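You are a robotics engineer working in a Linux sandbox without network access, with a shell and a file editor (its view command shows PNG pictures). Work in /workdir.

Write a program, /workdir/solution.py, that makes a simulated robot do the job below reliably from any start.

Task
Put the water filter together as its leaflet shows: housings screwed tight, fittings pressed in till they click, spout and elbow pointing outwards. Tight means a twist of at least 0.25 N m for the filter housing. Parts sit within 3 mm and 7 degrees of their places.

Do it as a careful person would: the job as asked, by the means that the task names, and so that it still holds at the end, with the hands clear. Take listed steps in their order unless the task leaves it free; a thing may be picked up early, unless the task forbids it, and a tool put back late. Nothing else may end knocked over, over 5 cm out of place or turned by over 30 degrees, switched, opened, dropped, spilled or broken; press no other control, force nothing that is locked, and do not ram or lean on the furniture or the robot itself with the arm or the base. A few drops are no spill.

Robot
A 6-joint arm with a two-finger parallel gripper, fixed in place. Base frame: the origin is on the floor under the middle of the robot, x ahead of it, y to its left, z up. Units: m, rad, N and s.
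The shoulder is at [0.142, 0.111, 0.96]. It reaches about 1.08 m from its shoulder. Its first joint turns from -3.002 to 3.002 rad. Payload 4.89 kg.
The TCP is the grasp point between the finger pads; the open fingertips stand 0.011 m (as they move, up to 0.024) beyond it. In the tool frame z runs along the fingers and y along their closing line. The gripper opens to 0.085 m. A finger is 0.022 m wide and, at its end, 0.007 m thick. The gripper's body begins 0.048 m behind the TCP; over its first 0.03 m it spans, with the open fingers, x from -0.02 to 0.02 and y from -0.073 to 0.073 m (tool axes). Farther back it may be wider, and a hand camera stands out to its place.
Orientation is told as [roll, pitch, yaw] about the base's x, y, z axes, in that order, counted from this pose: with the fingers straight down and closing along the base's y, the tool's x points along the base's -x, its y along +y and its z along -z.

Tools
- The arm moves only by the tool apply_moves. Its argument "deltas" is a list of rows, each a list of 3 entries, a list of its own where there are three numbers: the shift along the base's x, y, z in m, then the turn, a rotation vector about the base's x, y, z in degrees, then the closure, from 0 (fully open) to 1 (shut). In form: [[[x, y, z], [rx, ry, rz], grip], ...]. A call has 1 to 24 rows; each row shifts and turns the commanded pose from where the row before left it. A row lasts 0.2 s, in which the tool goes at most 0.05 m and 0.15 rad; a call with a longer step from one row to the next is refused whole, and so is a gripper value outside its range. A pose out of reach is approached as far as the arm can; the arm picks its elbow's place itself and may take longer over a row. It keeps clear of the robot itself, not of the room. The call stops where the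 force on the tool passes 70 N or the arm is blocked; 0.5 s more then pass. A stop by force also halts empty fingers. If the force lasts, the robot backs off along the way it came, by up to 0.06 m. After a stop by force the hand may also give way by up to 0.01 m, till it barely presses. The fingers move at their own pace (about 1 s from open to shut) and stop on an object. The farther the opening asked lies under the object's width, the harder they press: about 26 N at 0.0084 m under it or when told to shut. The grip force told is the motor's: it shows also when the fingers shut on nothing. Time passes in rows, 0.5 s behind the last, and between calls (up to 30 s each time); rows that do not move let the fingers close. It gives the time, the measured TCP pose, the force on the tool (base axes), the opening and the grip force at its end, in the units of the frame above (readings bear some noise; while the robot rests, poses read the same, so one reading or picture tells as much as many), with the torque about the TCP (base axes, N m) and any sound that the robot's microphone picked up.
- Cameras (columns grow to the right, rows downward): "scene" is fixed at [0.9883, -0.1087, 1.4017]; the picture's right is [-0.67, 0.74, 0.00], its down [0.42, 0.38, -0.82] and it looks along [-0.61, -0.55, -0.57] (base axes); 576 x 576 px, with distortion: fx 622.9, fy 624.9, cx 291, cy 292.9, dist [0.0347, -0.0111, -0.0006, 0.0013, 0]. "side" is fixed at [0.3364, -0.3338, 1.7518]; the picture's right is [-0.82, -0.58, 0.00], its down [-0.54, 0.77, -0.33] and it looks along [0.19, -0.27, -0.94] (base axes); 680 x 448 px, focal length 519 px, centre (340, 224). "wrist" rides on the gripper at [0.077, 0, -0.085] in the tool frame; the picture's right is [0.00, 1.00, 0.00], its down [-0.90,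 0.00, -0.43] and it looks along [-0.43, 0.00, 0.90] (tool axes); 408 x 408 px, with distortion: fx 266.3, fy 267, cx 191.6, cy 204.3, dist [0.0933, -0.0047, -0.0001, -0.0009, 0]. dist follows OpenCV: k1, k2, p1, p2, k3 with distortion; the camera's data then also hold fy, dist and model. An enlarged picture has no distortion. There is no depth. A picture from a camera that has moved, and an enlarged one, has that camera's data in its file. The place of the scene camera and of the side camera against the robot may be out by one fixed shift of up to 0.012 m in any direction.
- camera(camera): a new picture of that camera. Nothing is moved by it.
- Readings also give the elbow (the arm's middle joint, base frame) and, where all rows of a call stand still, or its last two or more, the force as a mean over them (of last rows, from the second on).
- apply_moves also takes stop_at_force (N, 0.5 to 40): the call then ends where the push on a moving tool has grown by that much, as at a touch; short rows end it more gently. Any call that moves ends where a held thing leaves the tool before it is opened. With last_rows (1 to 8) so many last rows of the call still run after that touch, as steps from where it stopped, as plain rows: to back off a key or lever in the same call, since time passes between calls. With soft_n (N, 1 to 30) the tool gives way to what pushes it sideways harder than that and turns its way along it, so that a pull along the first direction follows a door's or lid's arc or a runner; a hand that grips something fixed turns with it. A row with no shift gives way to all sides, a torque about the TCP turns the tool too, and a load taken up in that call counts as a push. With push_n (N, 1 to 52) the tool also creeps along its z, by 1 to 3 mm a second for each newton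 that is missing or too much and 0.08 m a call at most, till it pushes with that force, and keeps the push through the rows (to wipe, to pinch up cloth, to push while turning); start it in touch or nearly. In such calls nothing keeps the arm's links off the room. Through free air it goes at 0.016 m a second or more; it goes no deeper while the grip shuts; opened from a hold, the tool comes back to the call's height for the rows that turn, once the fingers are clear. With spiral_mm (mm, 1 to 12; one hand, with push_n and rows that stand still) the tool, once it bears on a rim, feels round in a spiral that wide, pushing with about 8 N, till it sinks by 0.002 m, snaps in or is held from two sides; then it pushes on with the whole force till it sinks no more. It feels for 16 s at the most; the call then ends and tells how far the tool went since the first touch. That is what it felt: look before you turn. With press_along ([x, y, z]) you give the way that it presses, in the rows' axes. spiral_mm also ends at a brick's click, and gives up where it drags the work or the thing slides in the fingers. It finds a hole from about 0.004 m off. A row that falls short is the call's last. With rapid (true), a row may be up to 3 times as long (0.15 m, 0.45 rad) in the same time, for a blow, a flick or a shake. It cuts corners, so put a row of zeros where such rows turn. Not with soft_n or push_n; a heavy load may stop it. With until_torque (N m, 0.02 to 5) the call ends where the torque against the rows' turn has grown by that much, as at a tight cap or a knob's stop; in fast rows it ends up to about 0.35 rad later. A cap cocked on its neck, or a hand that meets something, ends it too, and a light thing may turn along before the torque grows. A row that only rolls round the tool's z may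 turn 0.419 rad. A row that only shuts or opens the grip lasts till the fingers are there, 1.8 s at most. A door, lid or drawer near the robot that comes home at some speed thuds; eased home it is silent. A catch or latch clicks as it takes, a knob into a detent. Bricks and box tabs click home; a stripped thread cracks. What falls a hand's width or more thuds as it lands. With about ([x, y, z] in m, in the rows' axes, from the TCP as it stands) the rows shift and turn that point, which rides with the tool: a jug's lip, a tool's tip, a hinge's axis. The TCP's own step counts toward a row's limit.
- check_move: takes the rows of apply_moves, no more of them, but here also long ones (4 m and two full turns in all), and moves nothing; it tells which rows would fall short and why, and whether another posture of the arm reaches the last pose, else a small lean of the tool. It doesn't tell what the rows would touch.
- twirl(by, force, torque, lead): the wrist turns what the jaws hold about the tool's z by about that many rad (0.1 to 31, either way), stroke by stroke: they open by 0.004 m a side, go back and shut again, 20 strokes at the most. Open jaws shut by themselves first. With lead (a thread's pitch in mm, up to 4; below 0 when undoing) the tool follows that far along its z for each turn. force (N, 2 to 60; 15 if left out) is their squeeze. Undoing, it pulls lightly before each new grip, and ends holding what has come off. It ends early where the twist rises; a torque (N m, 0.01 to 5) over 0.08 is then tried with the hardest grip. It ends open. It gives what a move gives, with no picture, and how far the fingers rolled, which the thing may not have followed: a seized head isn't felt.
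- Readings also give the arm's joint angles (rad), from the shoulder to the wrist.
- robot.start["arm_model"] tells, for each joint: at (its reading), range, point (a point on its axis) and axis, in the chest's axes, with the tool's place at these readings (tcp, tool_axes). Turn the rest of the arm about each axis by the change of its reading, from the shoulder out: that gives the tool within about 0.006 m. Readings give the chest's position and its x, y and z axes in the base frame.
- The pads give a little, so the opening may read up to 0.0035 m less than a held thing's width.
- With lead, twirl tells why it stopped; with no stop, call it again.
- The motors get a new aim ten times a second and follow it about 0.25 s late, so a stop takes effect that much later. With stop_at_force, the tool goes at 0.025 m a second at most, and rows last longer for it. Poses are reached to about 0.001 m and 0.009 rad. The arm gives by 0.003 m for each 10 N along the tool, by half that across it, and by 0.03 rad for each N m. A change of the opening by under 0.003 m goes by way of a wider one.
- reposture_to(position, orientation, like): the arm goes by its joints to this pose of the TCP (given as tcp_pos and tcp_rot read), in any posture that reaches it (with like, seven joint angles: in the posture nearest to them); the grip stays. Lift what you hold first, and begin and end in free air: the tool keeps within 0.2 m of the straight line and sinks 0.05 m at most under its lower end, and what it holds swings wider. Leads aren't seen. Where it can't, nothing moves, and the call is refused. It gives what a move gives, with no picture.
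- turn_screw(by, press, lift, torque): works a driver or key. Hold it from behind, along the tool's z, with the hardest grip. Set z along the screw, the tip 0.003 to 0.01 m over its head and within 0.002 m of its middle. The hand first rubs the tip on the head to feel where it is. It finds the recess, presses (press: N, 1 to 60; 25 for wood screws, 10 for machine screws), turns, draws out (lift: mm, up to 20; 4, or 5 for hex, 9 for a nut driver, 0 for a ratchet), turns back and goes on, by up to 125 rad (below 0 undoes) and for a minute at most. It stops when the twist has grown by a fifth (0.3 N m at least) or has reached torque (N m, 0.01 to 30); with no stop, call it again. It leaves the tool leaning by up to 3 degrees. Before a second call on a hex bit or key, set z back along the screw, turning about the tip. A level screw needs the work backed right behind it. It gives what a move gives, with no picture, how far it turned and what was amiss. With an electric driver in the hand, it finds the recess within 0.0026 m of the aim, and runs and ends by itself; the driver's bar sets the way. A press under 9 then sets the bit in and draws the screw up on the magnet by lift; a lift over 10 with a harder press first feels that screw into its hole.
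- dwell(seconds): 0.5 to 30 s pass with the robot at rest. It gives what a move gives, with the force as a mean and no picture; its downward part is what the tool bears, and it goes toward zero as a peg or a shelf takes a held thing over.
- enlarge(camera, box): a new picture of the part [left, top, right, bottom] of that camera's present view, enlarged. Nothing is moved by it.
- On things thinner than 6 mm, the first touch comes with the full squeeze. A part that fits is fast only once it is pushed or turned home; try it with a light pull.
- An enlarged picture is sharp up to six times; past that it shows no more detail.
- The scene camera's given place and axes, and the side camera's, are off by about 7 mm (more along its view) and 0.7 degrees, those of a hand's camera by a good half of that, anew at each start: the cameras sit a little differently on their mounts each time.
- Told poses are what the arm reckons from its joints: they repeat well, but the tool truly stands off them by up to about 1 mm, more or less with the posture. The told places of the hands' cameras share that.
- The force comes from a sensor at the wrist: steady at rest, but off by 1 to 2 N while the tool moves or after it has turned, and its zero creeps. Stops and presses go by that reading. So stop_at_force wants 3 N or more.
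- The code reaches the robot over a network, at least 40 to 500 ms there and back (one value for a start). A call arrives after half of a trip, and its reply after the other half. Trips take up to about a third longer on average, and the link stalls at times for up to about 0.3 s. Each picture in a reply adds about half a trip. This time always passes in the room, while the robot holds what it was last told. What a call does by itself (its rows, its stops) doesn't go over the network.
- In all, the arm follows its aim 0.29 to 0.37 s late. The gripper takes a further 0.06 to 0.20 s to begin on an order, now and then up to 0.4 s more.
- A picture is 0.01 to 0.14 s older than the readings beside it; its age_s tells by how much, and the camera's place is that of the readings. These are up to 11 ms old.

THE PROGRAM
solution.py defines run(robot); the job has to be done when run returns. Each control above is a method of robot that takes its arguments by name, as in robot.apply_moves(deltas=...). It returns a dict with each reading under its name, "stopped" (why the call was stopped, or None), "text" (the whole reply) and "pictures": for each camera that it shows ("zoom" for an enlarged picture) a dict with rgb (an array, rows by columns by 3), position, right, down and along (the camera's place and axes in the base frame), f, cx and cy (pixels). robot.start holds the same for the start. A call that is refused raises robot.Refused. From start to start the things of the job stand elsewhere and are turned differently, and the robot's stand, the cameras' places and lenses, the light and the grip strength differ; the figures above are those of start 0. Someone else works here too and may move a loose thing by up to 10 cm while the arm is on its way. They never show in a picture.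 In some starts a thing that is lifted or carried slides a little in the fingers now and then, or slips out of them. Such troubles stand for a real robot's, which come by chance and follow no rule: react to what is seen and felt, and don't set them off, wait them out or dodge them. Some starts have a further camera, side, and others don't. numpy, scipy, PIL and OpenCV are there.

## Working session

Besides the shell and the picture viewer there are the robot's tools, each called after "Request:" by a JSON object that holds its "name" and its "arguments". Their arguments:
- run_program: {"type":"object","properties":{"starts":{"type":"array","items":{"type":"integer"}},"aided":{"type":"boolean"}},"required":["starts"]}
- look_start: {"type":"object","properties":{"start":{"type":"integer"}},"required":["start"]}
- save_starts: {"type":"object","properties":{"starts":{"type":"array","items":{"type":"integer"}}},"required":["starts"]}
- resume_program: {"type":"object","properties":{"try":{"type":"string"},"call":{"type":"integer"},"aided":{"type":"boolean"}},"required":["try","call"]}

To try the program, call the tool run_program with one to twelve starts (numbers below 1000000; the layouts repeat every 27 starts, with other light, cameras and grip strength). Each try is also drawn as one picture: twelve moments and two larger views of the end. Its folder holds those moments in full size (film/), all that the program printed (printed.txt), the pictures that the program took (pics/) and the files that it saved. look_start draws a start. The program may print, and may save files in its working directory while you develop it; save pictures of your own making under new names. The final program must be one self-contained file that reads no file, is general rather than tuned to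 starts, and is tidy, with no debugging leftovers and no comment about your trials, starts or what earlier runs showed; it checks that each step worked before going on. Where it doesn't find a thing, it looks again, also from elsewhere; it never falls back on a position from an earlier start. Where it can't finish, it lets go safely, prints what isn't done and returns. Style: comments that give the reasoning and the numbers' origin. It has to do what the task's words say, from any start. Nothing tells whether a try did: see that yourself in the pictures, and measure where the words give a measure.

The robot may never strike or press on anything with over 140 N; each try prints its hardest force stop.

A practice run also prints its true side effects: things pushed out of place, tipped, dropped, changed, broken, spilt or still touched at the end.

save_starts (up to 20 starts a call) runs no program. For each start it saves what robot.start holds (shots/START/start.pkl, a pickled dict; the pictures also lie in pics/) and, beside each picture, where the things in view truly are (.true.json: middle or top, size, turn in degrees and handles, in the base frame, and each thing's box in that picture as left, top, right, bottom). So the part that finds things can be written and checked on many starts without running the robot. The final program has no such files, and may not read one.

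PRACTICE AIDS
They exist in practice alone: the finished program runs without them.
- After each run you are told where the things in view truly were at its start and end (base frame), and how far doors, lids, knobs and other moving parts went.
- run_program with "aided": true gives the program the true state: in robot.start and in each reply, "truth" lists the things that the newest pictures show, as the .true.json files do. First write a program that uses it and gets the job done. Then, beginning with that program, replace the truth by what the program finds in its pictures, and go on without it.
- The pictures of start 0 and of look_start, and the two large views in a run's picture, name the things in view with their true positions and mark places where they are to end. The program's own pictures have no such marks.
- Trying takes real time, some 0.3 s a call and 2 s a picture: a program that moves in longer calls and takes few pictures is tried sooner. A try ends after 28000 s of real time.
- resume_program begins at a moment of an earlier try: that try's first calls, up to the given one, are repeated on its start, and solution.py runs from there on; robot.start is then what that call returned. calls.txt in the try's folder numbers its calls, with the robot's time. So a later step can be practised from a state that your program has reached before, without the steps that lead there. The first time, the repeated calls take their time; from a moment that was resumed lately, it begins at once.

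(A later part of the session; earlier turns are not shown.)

```bash
cd /workdir/dev; cat p1_parts.py
```

```text
"""Assemble the water filter in the order of its leaflet.

The hand camera finds every part by fitting the part's outline to edges in the
pictures, after calibrating itself on the filter base. Each part is then taken
with a grasp that is checked for reach and clearance, looked at in the fingers,
and set into its seat by feel. Parts that lie on their side or are in the way
are first stood up somewhere else; a part that gets lost is searched for again.

Poses are 4 x 4 matrices in metres. The parts' shapes are given in millimetres,
as measured from calibrated close-ups; a part's origin is the middle of its foot
and its z axis points up when it is mounted.
"""
import itertools
import math
from collections import Counter, namedtuple
from functools import cached_property, lru_cache

import cv2
import numpy as np
from numpy.linalg import inv, norm
from scipy.optimize import linprog
from scipy.spatial import ConvexHull
from scipy.spatial.transform import Rotation

MM = 1e-3
DEG = math.pi / 180
UP = np.array([0.0, 0.0, 1.0])
TABLE = 0.74  # height of the bench top


class Trouble(Exception):
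    """A step did not go as planned; the message says what was seen or felt."""


class Missing(Trouble):
    """A part did not turn up in a search of the whole bench."""


# --------------------------------------------------------------------------
# Geometry
# --------------------------------------------------------------------------

def frame(position=(0, 0, 0), yaw=0.0, pitch=0.0):
    """The pose at a position, pitched about y and then turned about z."""
    cy, sy, cp, sp = math.cos(yaw), math.sin(yaw), math.cos(pitch), math.sin(pitch)
    return np.array([[cy * cp, -sy, cy * sp, position[0]],
                     [sy * cp, cy, sy * sp, position[1]],
                     [-sp, 0, cp, position[2]],
                     [0, 0, 0, 1.0]])


def twist(shift=(0, 0, 0), turn=(0, 0, 0), about=(0, 0, 0)):
    """The motion that turns by a rotation vector about a point, then shifts."""
    motion = np.eye(4)
    motion[:3, :3] = Rotation.from_rotvec(turn).as_matrix()
    motion[:3, 3] = np.add(shift, about) - motion[:3, :3] @ about
    return motion


def shifted(pose, shift):
    moved = pose.copy()
    moved[:3, 3] += shift
    return moved


def place(pose, points):
    return np.asarray(points) @ pose[:3, :3].T + pose[:3, 3]


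def turn_between(first, second):
    return Rotation.from_matrix(second[:3, :3] @ first[:3, :3].T).as_rotvec()


def swung(pose, pivot, point, shift):
    """The pose turned about a pivot so that a point moves by a small shift, as far as it can."""
    lever = place(pose, point) - place(pose, pivot)
    return twist(turn=np.cross(lever, shift) / (lever @ lever), about=place(pose, pivot)) @ pose


def heading(vector):
    return math.atan2(vector[1], vector[0])


def tilt(pose):
    return math.acos(np.clip(pose[2, 2], -1, 1))


def stands(pose):
    """Whether a thing is the right way up; in a loose hole it may lean by 10 degrees or so."""
    return tilt(pose) < 17 * DEG


def unit(vectors):
    return vectors / np.maximum(norm(vectors, axis=-1, keepdims=True), 1e-12)


def circle(radius, z, x=0.0, y=0.0, count=32):
    """Points on a level circle that is given in millimetres."""
    angle = np.arange(count) * 2 * math.pi / count
    return MM * np.column_stack([x + radius * np.cos(angle), y + radius * np.sin(angle),
                                 np.full(count, float(z))])


def lattice(xs, ys, zs):
    return MM * np.array(list(itertools.product(xs, ys, zs)), float)


# --------------------------------------------------------------------------
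# Shapes
# --------------------------------------------------------------------------

class Solid:
    """A convex piece of a thing. `skin` holds points that show its paint."""

    def __init__(self, points, paint=None, skin=(), axis=None, bore=0.0):
        self.points, self.paint, self.axis, self.bore = points, paint, axis, bore
        self.skin = np.reshape(skin, (-1, 3))
        self.planes = np.unique(ConvexHull(points).equations.round(6), axis=0)
        self.centre = points.mean(axis=0)
        self.radius = norm(points - self.centre, axis=1).max()


def lathe(profile, paint, at=np.eye(4), ends=(0.7, 0.7), bore=0.0):
    """A turned solid from (radius, z) pairs. Its end faces show the paint at
    the fractions `ends` of their radius, or not at all where that is 0."""
    skin = [circle((r0 + r1) / 2, z0 + (z1 - z0) * part, count=8)
            for (r0, z0), (r1, z1) in zip(profile, profile[1:]) if z1 - z0 > 4
            for part in (0.3, 0.7)]
    skin += [circle(r * part, z, count=8)
             for (r, z), part in zip((profile[0], profile[-1]), ends) if part]
    points = np.vstack([circle(r, z) for r, z in profile])
    return Solid(place(at, points), paint, place(at, np.reshape(skin, (-1, 3))),
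                 at[:3, 2], bore * MM)


def pipe(corners, radius, paint):
    """A bent tube through (x, z) corners, as a chain of straight pieces."""
    pieces = []
    for (x0, z0), (x1, z1) in zip(corners, corners[1:]):
        at = frame((x0 * MM, 0, z0 * MM), pitch=math.atan2(x1 - x0, z1 - z0))
        length = math.hypot(x1 - x0, z1 - z0)
        pieces.append(lathe([(radius, 0), (radius, length)], paint, at, (0, 0)))
    return pieces


class Grip:
    """A stretch low..high of an axis of a part, where the pads can squeeze it.

    The axis is the z of the frame `axes`, and the fingers close along its y, turned
    by one of the `azimuths`. A grip off the line of the part's stem `bears` only a
    light push (N). The pads have to cover at least `cover` of the stretch."""

    def __init__(self, width, low, high, azimuths=(0,), axes=np.eye(4), bears=math.inf, cover=3.2):
        self.width, self.low, self.high, self.cover = width * MM, low * MM, high * MM, cover * MM
        self.azimuths, self.axes, self.bears = azimuths, axes, bears


class Kind:
    """What one sort of thing looks like, how it can rest and how it is held.

    `marks` are loops that show as edges besides the outline, `dabs` are further
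    (paint, points) pairs, `rests` are (pitch, roll) angles in degrees, `stem` is
    the length of the part's plug, and `clarity` is under 1 where glass or polish
    hides some of the outline."""

    def __init__(self, name, solids, marks=(), dabs=(), grips=(), rests=((0, 0),),
                 is_round=True, stem=0.0, clarity=1.0):
        self.name, self.solids, self.marks, self.grips = name, solids, marks, grips
        self.is_round, self.stem, self.clarity = is_round, stem * MM, clarity
        self.dabs = [(s.paint, s.skin) for s in solids if s.paint and len(s.skin)] + list(dabs)
        self.points = np.vstack([s.points for s in solids])
        self.centre = (self.points.min(axis=0) + self.points.max(axis=0)) / 2
        self.radius = norm(self.points - self.centre, axis=1).max()
        self.height = self.points[:, 2].max()
        self.attitudes, self.rests = rests, [self.resting(*angles) for angles in rests]
        self.lying = [rest for rest in self.rests if abs(rest[2, 2]) < 0.7]

    def resting(self, pitch, roll):
        """The pose so turned, touching z = 0, with its middle over the origin."""
        pose = frame(pitch=pitch * DEG) @ twist(turn=(roll * DEG, 0, 0))
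        middle = place(pose, self.centre)
        return shifted(pose, (-middle[0], -middle[1], -place(pose, self.points)[:, 2].min()))

    @cached_property
    def balls(self):
        """Points all over the thing, as balls of no radius, for clearance checks."""
        points = np.vstack([points for solid in self.solids
                            for points in (solid.points[::3], solid.skin, solid.points[-1:])] + list(self.marks))
        return np.column_stack([points, np.zeros(len(points))])


class Thing:
    """One part and where it is believed to be; `pose` is None while it is lost."""

    def __init__(self, kind, pose=None):
        self.kind, self.pose = kind, pose
        self.was_at, self.missed, self.mounted = None, 0, False
        self.pushed = np.zeros(3)  # the last stroke with which it was pushed along the bench

    @property
    def centre(self):
        return place(self.pose, self.kind.centre)

    @property
    def heights(self):
        """The z of its lowest and its highest point."""
        z = place(self.pose, self.kind.points)[:, 2]
        return z.min(), z.max()


PLATE_TOP, NECK_TOP, SPIGOT_TOP, PORT_TOP = 28.0, 47.8, 62.0, 43.2
RACK_TOP, BLOCK_TOP, CARTRIDGE_TOP = 21.0, 30.0, 98.0
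NECKS = {'yellow': (-88, 27), 'black': (0, 27), 'green': (88, 27)}
PORTS = {'blue': (-110, -40), 'black': (-55, -40), 'red': (0, -40),
         'orange': (55, -40), 'steel': (110, -40)}
WIDE_HOLES, NARROW_HOLES = (-156, -104, -52), (0, 52, 104, 156)  # x along the rack
HOUSING_FOOT, THREAD, PITCH = 35.0, 6.0, 3.0  # a tight housing's height, and its thread
STEM, BUNG_STEM = 14.2, 9.0  # all fittings plug in with the same stem
STANDING, ON_SIDE, ON_HEAD = (0, 0), (90, 0), (180, 0)
LIGHT = 4.0  # N; the touch with which a part is laid down
BY_STEM = Grip(9.2, 1.5, 13, (0, 90, 180, 270), bears=LIGHT)


def at_mm(x, y, z=0.0, yaw=0.0):
    return frame((x * MM, y * MM, z * MM), yaw)


def stem(paint):
    return lathe([(3.7, 0), (4.6, 1), (4.6, STEM)], paint, ends=(0, 0))


def plank(half_x, half_y, top):
    return Solid(lattice((-half_x, half_x), (-half_y, half_y), (0, top)), 'wood',
                 lattice((-0.8 * half_x, half_x / 6, 0.8 * half_x), (-0.7 * half_y, 0.7 * half_y), (top,)))


def top_edge(half_x, half_y, top):
    return lattice((-half_x, half_x), (-half_y, half_y), (top,))[[0, 1, 3, 2]]


def make_base():
    solids = [Solid(lattice((-135, 135), (-68, 68), (0, PLATE_TOP - 0.5)), 'white',
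                    lattice((-125, -44, 44, 125), (0, 55), (PLATE_TOP,)))]
    marks, dabs = [], []
    for paint, (x, y) in NECKS.items():
        solids.append(lathe([(23.2, PLATE_TOP), (23.2, 46), (21.5, NECK_TOP - 0.3)],
                            None, at_mm(x, y)))
        solids.append(lathe([(6, NECK_TOP), (6, 60), (4, SPIGOT_TOP)], None, at_mm(x, y)))
        marks.append(circle(18.25, NECK_TOP - 0.3, x, y))
        dabs.append((paint, circle(13, NECK_TOP, x, y, 8)))
    for paint, (x, y) in PORTS.items():
        solids.append(lathe([(10.25, PLATE_TOP), (10.25, PORT_TOP)], paint, at_mm(x, y), (0, 0.8)))
    return Kind('filter base', solids, marks, dabs)


def make_cartridge(name, paint):
    body = lathe([(19, 0), (19, CARTRIDGE_TOP)], paint)
    marks = [circle(19, 9), circle(19, 89), circle(6.5, CARTRIDGE_TOP)]
    return Kind(name, [body], marks, grips=[Grip(38, 68, 96), Grip(38, 35, 63), Grip(38, 4, 32)],
                rests=[STANDING, ON_SIDE])


BASE = make_base()
RACK = Kind('rack', [plank(175, 22, RACK_TOP)],
            [top_edge(175, 22, RACK_TOP)] + [circle(6.5, RACK_TOP, x) for x in WIDE_HOLES]
            + [circle(5.2, RACK_TOP, x) for x in NARROW_HOLES])
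BLOCK = Kind('spout block', [plank(37.5, 30, BLOCK_TOP)], [top_edge(37.5, 30, BLOCK_TOP)],
             is_round=False)
# The next job's board of upright rods stands close beside the mat.
RODS = Kind('board of rods',
            [plank(55, 84, 22)] + [lathe([(6, 22), (6, top)], paint, at_mm(x, y), (0, 0))
                                   for x in (-30, 30) for y, top, paint in
                                   ((-60, 134, 'green'), (0, 134, 'green'), (60, 174, None))],
            [top_edge(55, 84, 22)], is_round=False)
CARTRIDGES = {'yellow': make_cartridge('sediment cartridge', 'yellow'),
              'black': make_cartridge('carbon cartridge', 'black'),
              'green': make_cartridge('mineral cartridge', 'green')}
SEAL = Kind('seal', [lathe([(27.3, 0), (27.3, 5.5)], 'red', ends=(0.93, 0.93), bore=23.4)],
            [circle(23.4, 5.5)], grips=[Grip(54.5, 0, 5.8)])
BUNG = Kind('bung', [lathe([(5.1, 0), (6, 1), (6, BUNG_STEM)], 'sky'),
                     lathe([(10, BUNG_STEM), (11, 10), (11, 18), (10, 19)], 'sky', ends=(0.8, 0.7))],
            grips=[Grip(21.8, 10, 18), Grip(12, 1.5, 8.5, bears=LIGHT)],
            rests=[STANDING, (62, 0), ON_SIDE, ON_HEAD], stem=BUNG_STEM)
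HOUSING = Kind('housing', [lathe([(27.5, 0), (27.5, 12.5)], None),
                           lathe([(27.8, 12.5), (27.8, 121.3)], 'glass', ends=(0, 0)),
                           lathe([(28.6, 121.3), (28.6, 133.8), (25.5, 137)], 'steel', ends=(0, 0.7))],
               [circle(27.5, 12.5), circle(28.6, 121.3)],
               grips=[Grip(56.3, 116, 134), Grip(55.6, 64, 92), Grip(55.6, 26, 54)],
               rests=[STANDING, ON_SIDE], clarity=0.85)
METER = Kind('pressure meter',
             [stem(None), lathe([(8, STEM), (8, 20.5)], None),
              lathe([(12, 20.5), (16.5, 24.7), (16.5, 38), (14.7, 39)], 'black', ends=(0, 0))],
             [circle(14.7, 39)], [('white', circle(8, 39.1, count=8))],
             [Grip(33, 24.7, 38), BY_STEM], [STANDING, ON_SIDE, (62, 0), ON_HEAD], stem=STEM)
STOPPER = Kind('flush stopper',
               [stem('red'), lathe([(8, STEM), (9.3, 16.3), (9.3, 30.5), (8, 32)], 'red')],
               grips=[Grip(18.4, 16.3, 30.5), BY_STEM], rests=[STANDING, ON_SIDE, ON_HEAD], stem=STEM)
VALVE = Kind('valve',
             [stem('orange'), lathe([(11.8, STEM), (13.8, 16), (13.8, 31.7), (11.7, 34)], 'orange')],
             grips=[Grip(27, 16, 31.7), BY_STEM], rests=[STANDING, ON_SIDE, ON_HEAD], stem=STEM)
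# The elbow's arm and the spout's bow point along their +x.
ARM_AXIS = frame((0, 0, 30.3 * MM), pitch=90 * DEG)
ELBOW = Kind('inlet elbow',
             [stem('blue'), lathe([(9.45, STEM), (9.45, 37.4), (6.3, 40.6)], 'blue'),
              lathe([(8, 5), (8, 26)], 'blue', ARM_AXIS, (0, 0))],
             [place(ARM_AXIS, circle(6.6, 29))],
             grips=[Grip(19, 16, 37, (0, 180)), Grip(35.5, 24, 36.5, (90, 270), at_mm(8.3, 0)), BY_STEM],
             rests=[STANDING, ON_HEAD, (0, 90), (0, -90)], is_round=False, stem=STEM)
BOW = [(0, 49.8), (0, 156.5), (9.5, 172), (23, 180.5), (51, 180.5), (65, 174), (71.5, 160.5), (70.5, 139)]
BOW_AXIS = frame((0, 0, 180.5 * MM), pitch=90 * DEG)
SPOUT_FOOT = Kind('foot', [stem(None), lathe([(10, STEM), (10, 46.8), (7, 49.8)], 'steel', ends=(0, 0))],
                  [circle(10, 46.8)], clarity=0.85)
SPOUT_BOW = Kind('bow', pipe(BOW[1:], 6, 'steel'), clarity=0.85)
SPOUT = Kind('spout', SPOUT_FOOT.solids + pipe(BOW, 6, 'steel'), SPOUT_FOOT.marks,
             grips=[Grip(12, 134, 158, (0, 180)), Grip(12, 22, 46, (0, 180), BOW_AXIS, bears=6),
                    Grip(12, 76, 104, (60, 90, 120, 240, 270, 300)),
                    Grip(12, 26, 48, (20, 40, 140, 160, 200, 220, 320, 340), BOW_AXIS, bears=6),
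                    # These serve to fetch a spout that lies where its middle is hard to get at.
                    Grip(12, 130, 156, (90, 270), bears=LIGHT), Grip(12, 24, 50, (90, 270), BOW_AXIS, LIGHT),
                    Grip(12, 140, 160, (90, 270), at_mm(71, 0), LIGHT), Grip(12, 52, 76, (90, 270), bears=LIGHT)],
             rests=[STANDING, (0, 91.7), (0, -91.7)], is_round=False, stem=STEM, clarity=0.85)
```

```bash
cd /workdir/dev; cat p2_vision.py | sed -n 1,300p
```

```text
# --------------------------------------------------------------------------
# Vision
# --------------------------------------------------------------------------

# Hue range in degrees and saturation range of each paint under white light.
PAINTS = {'red': (-18, 11, 0.45, 1), 'orange': (11, 36, 0.52, 1), 'yellow': (33, 66, 0.45, 1),
          'green': (85, 170, 0.25, 1), 'sky': (190, 217, 0.42, 1), 'blue': (214, 245, 0.45, 1),
          'wood': (15, 50, 0.15, 0.7), 'glass': (150, 240, 0.04, 0.55)}


def step(value, edge, width):
    """A soft comparison: 0 well under the edge, 1 well over it."""
    return np.clip(0.5 + (value - edge) / width, 0, 1)


def sample(image, pixels):
    """Bilinear values at pixels of shape (n, m, 2); 0 outside the picture."""
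    return cv2.remap(image, pixels.astype(np.float32), None, cv2.INTER_LINEAR)


def colour_slopes(rgb):
    """Squared colour gradient as (cos, sin) of its doubled direction, so that an
    edge counts whichever side is brighter. Logarithms make an edge as strong in
    the hand's shadow as in the light."""
    log = np.log(rgb.astype(np.float32) + 15)
    colour = np.dstack([0.8 * log.mean(axis=2), log[..., 0] - log[..., 1], log[..., 2] - log[..., 1]])
    gx, gy = cv2.Sobel(colour, -1, 1, 0) / 8, cv2.Sobel(colour, -1, 0, 1) / 8
    return np.dstack([(gx * gx - gy * gy).sum(axis=2), 2 * (gx * gy).sum(axis=2)])


def paint_masks(rgb, gains):
    """How well each pixel agrees with each paint, as bytes to save memory."""
    smooth = cv2.GaussianBlur(rgb.astype(np.float32), (0, 0), 0.9)
    hue, saturation, value = cv2.split(cv2.cvtColor((smooth + 3) * gains, cv2.COLOR_RGB2HSV))
    level = value / np.median(value)  # the exposure differs from picture to picture
    masks = {'black': step(-level, -0.75, 0.4) * step(-saturation, -0.45, 0.2),
             'white': step(level, 0.5, 0.3) * step(-saturation, -0.2, 0.12),
             'steel': step(-saturation, -0.35, 0.2)}
    # Glare clips the strongest channel: it pales a paint and turns orange yellowish.
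    # Deep shadow pales a paint too.
    glare, shade = step(smooth.max(axis=2), 240, 20), step(-smooth.max(axis=2), -65, 30)
    for name, (first, last, pale, deep) in PAINTS.items():
        pale, last = pale * (1 - 0.45 * glare - 0.25 * shade), last + 12 * (name == 'orange') * glare
        away = np.abs((hue - (first + last) / 2 + 180) % 360 - 180)
        masks[name] = (step(-away, (first - last) / 2, 6) * step(saturation, pale, pale / 3)
                       * step(-saturation, -deep - 0.05, 0.1))
    return {name: (255 * mask).round().astype(np.uint8) for name, mask in masks.items()}


class View:
    """An undistorted picture with its camera. `mount` corrects the told camera
    pose, `gains` undo the colour cast and `hand` lists solids that block the view."""

    def __init__(self, picture, mount=np.eye(4), gains=(1, 1, 1), hand=()):
        left, _, right = np.linalg.svd(np.column_stack(
            [picture['right'], picture['down'], picture['along']]))
        self.told = frame(picture['position'])
        self.told[:3, :3] = left @ right
        self.rgb, self.f = picture['rgb'], picture['f']
        self.middle = np.array([picture['cx'], picture['cy']])
        if 'dist' in picture:
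            lens = np.array([[self.f, 0, picture['cx']], [0, picture['fy'], picture['cy']], [0, 0, 1]])
            plain = lens.copy()
            plain[1, 1] = self.f
            self.rgb = cv2.undistort(self.rgb, lens, np.asarray(picture['dist'], float), None, plain)
        self.size = np.array(self.rgb.shape[1::-1])
        self.hand = list(hand)
        self.correct(mount, gains)

    def correct(self, mount, gains):
        self.pose = self.told @ mount
        self.eye, self.axes = self.pose[:3, 3], self.pose[:3, :3]
        self.gains, self.masks = np.asarray(gains, np.float32), None

    def project(self, points):
        local = (points - self.eye) @ self.axes
        return self.middle + self.f * local[..., :2] / np.maximum(local[..., 2:], 1e-3)

    def inside(self, pixels, margin=4):
        return np.all((pixels > margin) & (pixels < self.size - 1 - margin), axis=-1)

    def on_level(self, pixels, z):
        """Where the rays of pixels meet the height z."""
        plane = (np.asarray(pixels) - self.middle) / self.f
        rays = np.concatenate([plane, np.ones(plane.shape[:-1] + (1,))], -1) @ self.axes.T
        return self.eye + rays * (z - self.eye[2]) / np.minimum(rays[..., 2:], -1e-3)

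    def scale(self, point):
        """Pixels per metre at a point."""
        return self.f / max((point - self.eye) @ self.axes[:, 2], 1e-3)

    def paint(self, name, pixels=None):
        """How well the given pixels, or all, agree with a paint, from 0 to 1."""
        if self.masks is None:
            self.masks = paint_masks(self.rgb, self.gains)
        mask = self.masks[name] if pixels is None else sample(self.masks[name], pixels)
        return mask * np.float32(1 / 255)

    @cached_property
    def free(self):
        """1 where the hand does not block the picture."""
        mask = np.zeros(self.rgb.shape[:2], np.uint8)
        mask[3:-3, 3:-3] = 1
        for solid, pose in self.hand:
            hull = cv2.convexHull(self.project(place(pose, solid.points)).astype(np.int32))
            cv2.fillConvexPoly(mask, hull, 0)
        return mask

    @cached_property
    def slopes(self):
        return colour_slopes(cv2.GaussianBlur(self.rgb.astype(np.float32), (0, 0), 0.7))

    @cached_property
    def grain(self):
        """The gradient that an edge must exceed to stand out from the noise."""
        return max(0.025, 2.5 * math.sqrt(np.median(norm(self.slopes, axis=2))))

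    @cached_property
    def lines(self):
        """Edge directions with all clear edges equally strong, spread a little."""
        even = self.slopes / (norm(self.slopes, axis=2, keepdims=True) + self.grain ** 2)
        return cv2.GaussianBlur(even.astype(np.float32), (0, 0), 1.0)

    def edges(self, pixels, normals, reach):
        """Offset along the normals to the likeliest edge, and its weight in 0..1."""
        offsets = np.arange(-reach - 1, reach + 1.1, 0.5)
        slopes = sample(self.slopes, pixels[:, None] + offsets[None, :, None] * normals[:, None])
        along = np.sqrt(np.maximum(0, np.einsum('ijk,ik->ij', slopes, doubled(normals))))
        peak = along[:, 2:-2] * (along[:, 2:-2] >= np.maximum(along[:, 1:-3], along[:, 3:-1]))
        best = 2 + np.argmax(peak * np.exp(-(offsets[2:-2] / reach) ** 2), axis=1)
        rows = np.arange(len(pixels))
        before, top, after = along[rows, best - 2], along[rows, best], along[rows, best + 2]
        fine = np.clip(0.5 * (after - before) / np.maximum(2 * top - before - after, 1e-9), -0.5, 0.5)
        strength = peak[rows, best - 2] ** 2
        return offsets[best] + fine, strength / (strength + self.grain ** 2)


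def mosaic(tiles):
    """One picture from enlarged tiles that were taken at one pose, the top left first."""
    first, last = tiles[0], tiles[-1]
    middle = np.array([first['cx'], first['cy']])
    size = middle + (last['rgb'].shape[0] - np.array([last['cx'], last['cy']])) * first['f'] / last['f']
    rgb = np.zeros((int(size[1]), int(size[0]), 3), np.uint8)
    for tile in tiles:
        zoom = first['f'] / tile['f']
        warp = np.column_stack([zoom * np.eye(2), middle - zoom * np.array([tile['cx'], tile['cy']])])
        cv2.warpAffine(tile['rgb'], warp, rgb.shape[1::-1], rgb, borderMode=cv2.BORDER_TRANSPARENT)
    return dict(first, rgb=rgb)


def doubled(normals):
    return np.column_stack([normals[:, 0] ** 2 - normals[:, 1] ** 2,
                            2 * normals[:, 0] * normals[:, 1]])


def posed(things):
    return [(solid, thing.pose) for thing in things if thing.pose is not None
            for solid in thing.kind.solids]


def hidden(eye, points, solids, beyond=0.0):
    """Which points lie behind one of the (solid, pose) pairs, seen from the eye.
    Solids are shrunk by 0.4 mm so that they do not hide their own surface. With
    `beyond`, a solid up to that far behind a point counts as well."""
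    length = norm(points - eye, axis=1)
    rays = (points - eye) / length[:, None]
    covered = np.zeros(len(points), bool)
    for solid, pose in solids:
        to_centre = place(pose, solid.centre) - eye
        near = to_centre @ to_centre - (rays @ to_centre) ** 2 < solid.radius ** 2
        near &= ~covered
        if solid.bore or not near.any():
            continue
        normals = solid.planes[:, :3] @ pose[:3, :3].T
        outside = normals @ (eye - pose[:3, 3]) + solid.planes[:, 3] + 0.4 * MM
        rate = rays[near] @ normals.T
        cross = -outside / np.where(np.abs(rate) < 1e-9, 1e-9, rate)
        enter = np.where(rate < 0, cross, 0).max(axis=1)
        leave = np.where(rate >= 0, cross, np.inf).min(axis=1)
        covered[near] = (enter < leave) & (enter < length[near] + beyond)
    return covered


def outline(view, kind, pose, others=()):
    """The visible points of a thing's outline and marks, with their normals in
    the picture, and the share of them that is neither covered nor out of frame."""
    loops = []
    # The base's plate is left out: its bevel, foot and shadow look all alike.
    for solid in kind.solids[kind is BASE:]:
        points = place(pose, solid.points)
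        loops.append(points[cv2.convexHull(view.project(points).astype(np.float32),
                                           returnPoints=False).ravel()])
    rims = len(loops)
    loops += [place(pose, mark) for mark in kind.marks]
    spacing = max(2.0, view.scale(place(pose, kind.centre)) * min(kind.radius, 0.06) / 20)
    found, normals, is_mark = [], [], []
    for index, loop in enumerate(loops):
        loop = np.vstack([loop, loop[:1]])
        sides = np.diff(view.project(loop), axis=0)
        lengths = np.maximum(norm(sides, axis=1), 1e-9)
        ends = np.cumsum(lengths)
        spots = np.arange(spacing / 2, ends[-1], max(spacing, ends[-1] / 200))
        side = np.searchsorted(ends, spots)
        part = ((ends[side] - spots) / lengths[side])[:, None]
        found.append(loop[side] * part + loop[side + 1] * (1 - part))
        normals.append(sides[side, ::-1] * (1, -1) / lengths[side, None])
        is_mark.append(np.full(len(spots), index >= rims))
    points, normals, is_mark = np.vstack(found), np.vstack(normals), np.concatenate(is_mark)
    # Where two solids of a small part overlap, their paint leaves no edge.
    own = [(solid, pose) for solid in kind.solids]
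    keep = ~hidden(view.eye, points, own)
    if kind is not BASE:
        rim = keep & ~is_mark
        keep[rim] = ~hidden(view.eye, points[rim], own, beyond=0.05)
    points, normals = points[keep], normals[keep]
    seen = view.inside(view.project(points))
    seen[seen] = ~hidden(view.eye, points[seen], view.hand + list(others))
    return points[seen], normals[seen], seen.mean() if len(seen) else 0.0


def paint_match(view, kind, pose, others=()):
    """The mean agreement of the thing's visible skin with its paints."""
    solids = [(solid, pose) for solid in kind.solids] + view.hand + list(others)
    points = place(pose, np.vstack([skin for _, skin in kind.dabs]))
    pixels = view.project(points)
    seen = view.inside(pixels) & ~hidden(view.eye, points, solids)
    paints = np.concatenate([[paint] * len(skin) for paint, skin in kind.dabs])
    shares = [view.paint(paint, pixels[seen & (paints == paint)][None]).mean()
              for paint in sorted(set(paints[seen]))]
    return np.mean(shares) if shares else 0.5


def edge_match(view, kind, pose, others=()):
    """How well a thing's outline lies on a view's edges (0..1), and how much of it shows."""
    points, normals, share = outline(view, kind, pose, others)
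    if len(points) < 10:
        return 0.0, 0.0
    offset, weight = view.edges(view.project(points), normals, 2.5)
    slack = 1.0 + 0.3 * MM * view.scale(points.mean(axis=0))
    return np.mean(weight * np.exp(-(offset / slack) ** 2)) / kind.clarity, share


def match(view, kind, pose, others=()):
    """As edge_match, but the paint has to agree as well."""
    edges, share = edge_match(view, kind, pose, others)
    return edges * min(1.0, 0.15 + 1.2 * paint_match(view, kind, pose, others)), share


def support(views, kind, pose, others=()):
    """The match over several views, each weighted by how much it shows. It is
    lowered where all together show little, since a few edges match by chance."""
    scores, shares = np.array([match(view, kind, pose, others) for view in views]).T
    weights = shares ** 2 + 1e-9
    return scores @ weights / weights.sum() * min(1.0, shares.sum() / 0.7)


def edge_equations(view, kind, pose, others, reach):
    """For each outline point: where it is, how its offset in the picture grows
    with a shift in space, that offset to the nearest edge, and a weight."""
    points, normals, _ = outline(view, kind, pose, others)
    if len(points) < 10:
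        return np.zeros((0, 3)), np.zeros((0, 3)), np.zeros(0), np.zeros(0)
    pixels = view.project(points)
    offset, weight = view.edges(pixels, normals, reach)
    depth = (points - view.eye) @ view.axes[:, 2]
    lean = -np.sum(normals * (pixels - view.middle), axis=1) / view.f
    gradient = np.column_stack([normals, lean]) @ view.axes.T * (view.f / depth)[:, None]
    # Neighbouring points err alike: a view counts as 40 points of 0.7 px at most.
    return points, gradient, offset, weight * min(1.0, 40 / len(points)) / 0.7 ** 2


def solve(rows, offsets, weights, sigma, so_far, reach):
    """Robust least squares with a prior of the given sigma about the start."""
    prior = np.diag(1 / np.square(sigma))
    change = np.zeros(len(sigma))
    for limit in (reach, reach / 2, reach / 3, reach / 3):
        scaled = rows.T * (weights / (1 + ((offsets - rows @ change) / max(limit, 0.7)) ** 2) ** 2)
        change = np.linalg.solve(scaled @ rows + prior, scaled @ offsets - prior @ so_far)
    return change


# Freedom of a fit: standard deviations of shifts along and turns about x, y, z.
FIXED = 1e-6
ON_FLAT = (10 * MM, 10 * MM, FIXED, FIXED, FIXED, 20 * DEG)
ABOUT_FLAT = (10 * MM, 10 * MM, 1 * MM, FIXED, FIXED, 20 * DEG)
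PROPPED = (10 * MM, 10 * MM, 3 * MM, 10 * DEG, 10 * DEG, 20 * DEG)
LEANING = (3 * MM, 3 * MM, 0.5 * MM, 2 * DEG, 2 * DEG, 20 * DEG)
SEATED = (0.2 * MM, 0.2 * MM, 5 * MM, 1 * DEG, 1 * DEG, 10 * DEG)
FREE = (10 * MM, 10 * MM, 10 * MM, 20 * DEG, 20 * DEG, 20 * DEG)


def refine(views, kind, pose, sigma, others=(), reaches=(4, 3, 2), axes=np.eye(3), pivot=None):
    """Move a pose until its outline lies on the views' edges. `sigma` holds along
    `axes`, and turns are about the point `pivot` of the thing."""
    so_far = np.zeros(6)
    for reach in reaches:
        about = place(pose, kind.centre if pivot is None else pivot)
        parts = [edge_equations(view, kind, pose, others, reach) for view in views]
```

```bash
cd /workdir/dev; cat p2_vision.py | sed -n 300,524p
```

```text
        parts = [edge_equations(view, kind, pose, others, reach) for view in views]
        points, gradient, offsets, weights = (np.concatenate(part) for part in zip(*parts))
        rows = np.hstack([gradient @ axes, np.cross(points - about, gradient) @ axes])
        change = solve(rows, offsets, weights, sigma, so_far, reach)
        so_far += change
        pose = twist(axes @ change[:3], axes @ change[3:], about) @ pose
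    return pose


def slide(view, kind, pose, span, others=(), level=True):
    """Try the outline at all shifts up to `span` in the picture. Returns the best
    score and the pose moved there, on its level or else square to the view."""
    points, normals, share = outline(view, kind, pose, others)
    if len(points) < 10 or share < 0.2:
        return 0.0, pose
    every = max(1, len(points) // 90)
    pixels, direction = view.project(points[::every]), doubled(normals[::every])
    centre = place(pose, kind.centre)
    far = int(min(60, span * view.scale(centre))) + 1
    lines = cv2.copyMakeBorder(view.lines, far, far, far, far, cv2.BORDER_CONSTANT)
    scores = sum(lines[y:y + 2 * far + 1, x:x + 2 * far + 1] @ way.astype(np.float32)
                 for (x, y), way in zip(pixels.round().astype(int), direction)) / len(pixels)
    row, column = np.unravel_index(np.argmax(scores), scores.shape)
    shift = np.array([column - far, row - far])
    if level:
        move = view.on_level(view.project(centre) + shift, centre[2]) - centre
    else:
        move = view.axes[:, :2] @ shift / view.scale(centre)
    return scores[row, column], shifted(pose, move)


def calibrate(views, base, others=()):
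    """Fit the hand camera's error on its mount together with the base's pose.
    Views at several turns of the wrist tell the two apart. The priors are the
    task's figures for the hand camera: about 4 mm, more along its view, and
    0.4 degrees."""
    sigma = (4 * MM, 4 * MM, 8 * MM) + (0.5 * DEG,) * 3 + (20 * MM, 20 * MM, 5 * DEG)
    mount, so_far, sightings = np.eye(4), np.zeros(9), []
    # Each view first finds the base by itself, since they may disagree by 1 cm.
    for view in views:
        seen_at = refine([view], BASE, slide(view, BASE, base, 15 * MM, others)[1], FREE, others,
                         (6, 4, 3, 2))
        score, share = match(view, BASE, seen_at, others)
        if score > 0.4 and share > 0.4:
            sightings.append((view, inv(view.pose) @ seen_at))
    if len(sightings) < 3:
        raise Trouble('saw too little of the base to calibrate the camera')
    for number, reach in enumerate((8, 8, 3, 2, 2)):
        rows, offsets, weights = [], [], []
        for view, from_camera in sightings:
            view.correct(mount, view.gains)
            seen_at = view.pose @ from_camera if number < 2 else base
            points, gradient, offset, weight = edge_equations(view, BASE, seen_at, others, min(reach, 3))
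            wanted = place(base @ inv(seen_at), points)
            offsets.append(offset + np.sum(gradient * (points - wanted), axis=1))
            weights.append(weight)
            rows.append(np.hstack([-gradient @ view.axes,
                                   -np.cross(points - view.eye, gradient) @ view.axes,
                                   gradient[:, :2], np.cross(points - base[:3, 3], gradient)[:, 2:]]))
        change = solve(np.vstack(rows), np.concatenate(offsets), np.concatenate(weights),
                       sigma, so_far, reach)
        so_far += change
        mount = mount @ twist(change[:3], change[3:6])
        base = twist((*change[6:8], 0), (0, 0, change[8]), base[:3, 3]) @ base
    return mount, base


def white_gains(views, base):
    """Colour gains that make the base's plate grey, from its unclipped pixels."""
    spots = place(base, lattice(range(-125, 126, 10), (-12, -4, 56, 62), (PLATE_TOP,)))
    colours = np.vstack([sample(view.rgb, view.project(spots)[None])[0] for view in views]) * 1.0
    colours = colours[(colours.max(axis=1) < 245) & (colours.min(axis=1) > 60)]
    if len(colours) < 20:
        return np.ones(3)
    return 1 / np.median(colours / colours.mean(axis=1, keepdims=True), axis=0)


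def blobs(view, mask, z, least, most):
    """Middles, at the height z, of a mask's patches with an area in least..most."""
    _, _, stats, middles = cv2.connectedComponentsWithStats((mask > 0.5).astype(np.uint8))
    spots = view.on_level(middles[1:], z)
    return [spot for spot, area in zip(spots, stats[1:, cv2.CC_STAT_AREA])
            if area > 8 and least < area / view.scale(spot) ** 2 < most]


def find_base(view):
    """The base's pose from its yellow and green discs, or None. The discs cover
    about 9 cm2 each, less when seen aslant, and stand 176 mm apart."""
    level = TABLE + NECK_TOP * MM
    best, found = 0.3, None
    for yellow, green in itertools.product(blobs(view, view.paint('yellow'), level, 1.5e-4, 16e-4),
                                           blobs(view, view.paint('green'), level, 1.5e-4, 16e-4)):
        if abs(norm(green - yellow) - 176 * MM) < 18 * MM:
            pose = frame((yellow + green) / 2, heading(green - yellow)) @ at_mm(0, -27, -NECK_TOP)
            pose = refine([view], BASE, slide(view, BASE, pose, 8 * MM)[1], ON_FLAT)
            score = match(view, BASE, refine([view], BASE, pose, FREE))[0]
            if score > best:
                best, found = score, pose
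    return found


@lru_cache(maxsize=None)
def stencil(kind, attitude):
    """A thing so turned, from above: the height at which most of its edges lie, the
    points and normals of those edges, and (paint, points) pairs."""
    above = View({'rgb': np.zeros((1200, 1200, 3), np.uint8), 'f': 4000, 'cx': 600, 'cy': 600,
                  'position': 1.5 * UP, 'right': (1, 0, 0), 'down': (0, -1, 0), 'along': -UP})
    pose = kind.resting(*attitude)
    points, normals, _ = outline(above, kind, pose)
    height = np.quantile(points[:, 2], 0.6, method='nearest')
    level = np.abs(points[:, 2] - height) < 10 * MM
    dabs = {}
    for paint, skin in kind.dabs:
        skin = place(pose, skin)
        shows = ~hidden(above.eye, skin, posed([Thing(kind, pose)])) & (skin[:, 2] > height - 10 * MM)
        dabs.setdefault(paint, []).extend(skin[shows])
    return (height, points[level], normals[level] * (1, -1),
            [(paint, np.array(skin)) for paint, skin in dabs.items() if skin])


class Plan:
    """Several views merged into one from straight above, for a first search.
    Only what lies at the height asked for agrees between the views."""

    def __init__(self, views, pose, half_x, half_y, cell=2 * MM):
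        self.views, self.pose, self.cell = views, pose, cell
        x, y = np.meshgrid(np.arange(-half_x, half_x, cell), np.arange(-half_y, half_y, cell))
        self.spots = place(pose, np.dstack([x, y, np.zeros_like(x)]))

    def layers(self, height):
        """For each view, where the cells at that height appear and how much each
        counts: not at all behind the fingers, and less when seen aslant."""
        points = self.spots + height * UP
        for view in self.views:
            pixels = view.project(points).astype(np.float32)
            steep = unit(view.eye - points)[..., 2].astype(np.float32)
            yield view, pixels, sample(view.free, pixels) * steep ** 8

    def merge(self, height, paints):
        """Edge directions (as in View.lines) and paint agreements at a height."""
        lines, agreements, weights = 0.0, 0.0, 1e-3
        for view, pixels, weight in self.layers(height):
            shrink = max(0.5, 0.4 * self.cell * view.scale(self.pose[:3, 3]))
            slopes = colour_slopes(sample(cv2.GaussianBlur(view.rgb, (0, 0), shrink), pixels))
            even = slopes / (norm(slopes, axis=2, keepdims=True) + view.grain ** 2)
            lines = lines + weight[..., None] * even
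            agreements = agreements + weight * np.array([view.paint(paint, pixels) for paint in paints])
            weights = weights + weight
        return cv2.GaussianBlur(lines / weights[..., None], (0, 0), 0.6), agreements / weights

    def correlate(self, field, points, values):
        """For each cell, the mean of `values` times the field at `points` about it."""
        cells = np.round(points[:, :2] / self.cell).astype(int)
        reach = np.abs(cells).max()
        kernel = np.zeros((2 * reach + 1,) * 2, np.float32)
        np.add.at(kernel, (cells[:, 1] + reach, cells[:, 0] + reach), values / len(points))
        return cv2.filter2D(np.ascontiguousarray(field, np.float32), -1, kernel, borderType=cv2.BORDER_CONSTANT)

    def seeds(self, kind, attitude, count):
        """The likeliest poses of a thing with an attitude of (pitch, roll) in degrees."""
        rest, (height, points, normals, dabs) = kind.resting(*attitude), stencil(kind, attitude)
        lines, agreements = self.merge(height, [paint for paint, _ in dabs])
        upright = kind.is_round and abs(rest[2, 2]) > 0.99
        steps = 1 if upright else max(18, int(kind.radius / (0.9 * MM)))  # outer edges within 3 mm
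        best, yaws = np.zeros(lines.shape[:2], np.float32), np.zeros(lines.shape[:2])
        for yaw in np.arange(steps) * 2 * math.pi / steps:
            turn = frame(yaw=yaw)
            ways = doubled(normals @ turn[:2, :2].T)
            edges = sum(self.correlate(lines[..., k], place(turn, points), ways[:, k]) for k in (0, 1))
            paint = np.mean([self.correlate(agreement, place(turn, skin), 1.0)
                             for agreement, (_, skin) in zip(agreements, dabs)], axis=0)
            scores = (np.maximum(edges, 0) + 0.1) * (paint + 0.1)
            yaws[scores > best] = yaw
            best = np.maximum(best, scores)
        found, least = [], max(0.06, 0.25 * best.max())
        while len(found) < count and best.max() > least:
            row, column = np.unravel_index(np.argmax(best), best.shape)
            yaw = heading(self.pose[:3, 0]) + yaws[row, column]
            found.append(frame(self.spots[row, column], yaw) @ rest)
            cv2.circle(best, (int(column), int(row)), int(0.6 * kind.radius / self.cell), 0, -1)
        return found


def find_rack(views, base):
    """The rack's pose, with +y towards the base, or None. It is found by its row
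    of dark holes, 52 mm apart, since its wood is much like the bench's."""
    pitch, best, found = 52 * MM, 0.4, None
    for view in views:
        grey = cv2.GaussianBlur(view.rgb.mean(axis=2).astype(np.float32), (0, 0), 0.9)
        size = int(22 * MM * view.scale(base[:3, 3]))
        pits = grey < 0.75 * cv2.morphologyEx(grey, cv2.MORPH_CLOSE, np.ones((size, size)))
        spots = np.reshape(blobs(view, pits, TABLE + RACK_TOP * MM, 0.3e-4, 2.5e-4), (-1, 3))
        rows = {}
        for first, second in itertools.combinations(spots, 2):
            if abs(norm(second - first) - pitch) < 3 * MM:
                x, y, _ = place(inv(frame(first, heading(second - first))), spots).T
                count = np.round(x / pitch)
                in_row = (np.hypot(x - count * pitch, y) < 4 * MM) & (np.abs(count) < 7)
                if in_row.sum() >= 4:
                    rows[tuple(np.flatnonzero(in_row))] = spots[in_row][np.argsort(x[in_row])]
        for row in sorted(rows.values(), key=len)[-4:]:
            along = frame(row[0] - RACK_TOP * MM * UP, heading(row[-1] - row[0]))
            for missing in range(7 - round(norm(row[-1] - row[0]) / pitch)):
                pose = along @ at_mm(156 - 52 * missing, 0)
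                if place(inv(pose), base[:3, 3])[1] < 0:
                    pose = pose @ frame(yaw=math.pi)
                pose = refine([view], RACK, pose, ON_FLAT)
                score = match(view, RACK, pose)[0]
                if score > best:
                    best, found = score, pose
    return found


def find_leaflet(views, rack):
    """The middle of the leaflet's foot, or None. It is an A3 sheet, 420 mm wide, that
    stands behind the mat, so its foot is where pale paper begins on the brown wood."""
    plan = Plan(views, rack @ at_mm(-30, 410), 0.37, 0.07)
    paper, fits = plan.merge(0, ['steel'])[1][0] - 0.5, []  # beyond the plan it is 0: neither
    for yaw in np.arange(-7, 7.1, 0.5) * DEG:
        behind, before = (plan.correlate(paper, place(frame(yaw=yaw), lattice(range(-210, 211, 2), ys, (0,))), 1.0)
                          for ys in ((1, 3, 5, 7), (-1, -3, -5, -7)))
        index = np.unravel_index(np.argmax(behind - before), paper.shape)
        fits.append(((behind - before)[index], frame(plan.spots[index], heading(rack[:3, 0]) + yaw)))
    score, pose = max(fits, key=lambda entry: entry[0])
    return pose if score > 0.6 else None
```

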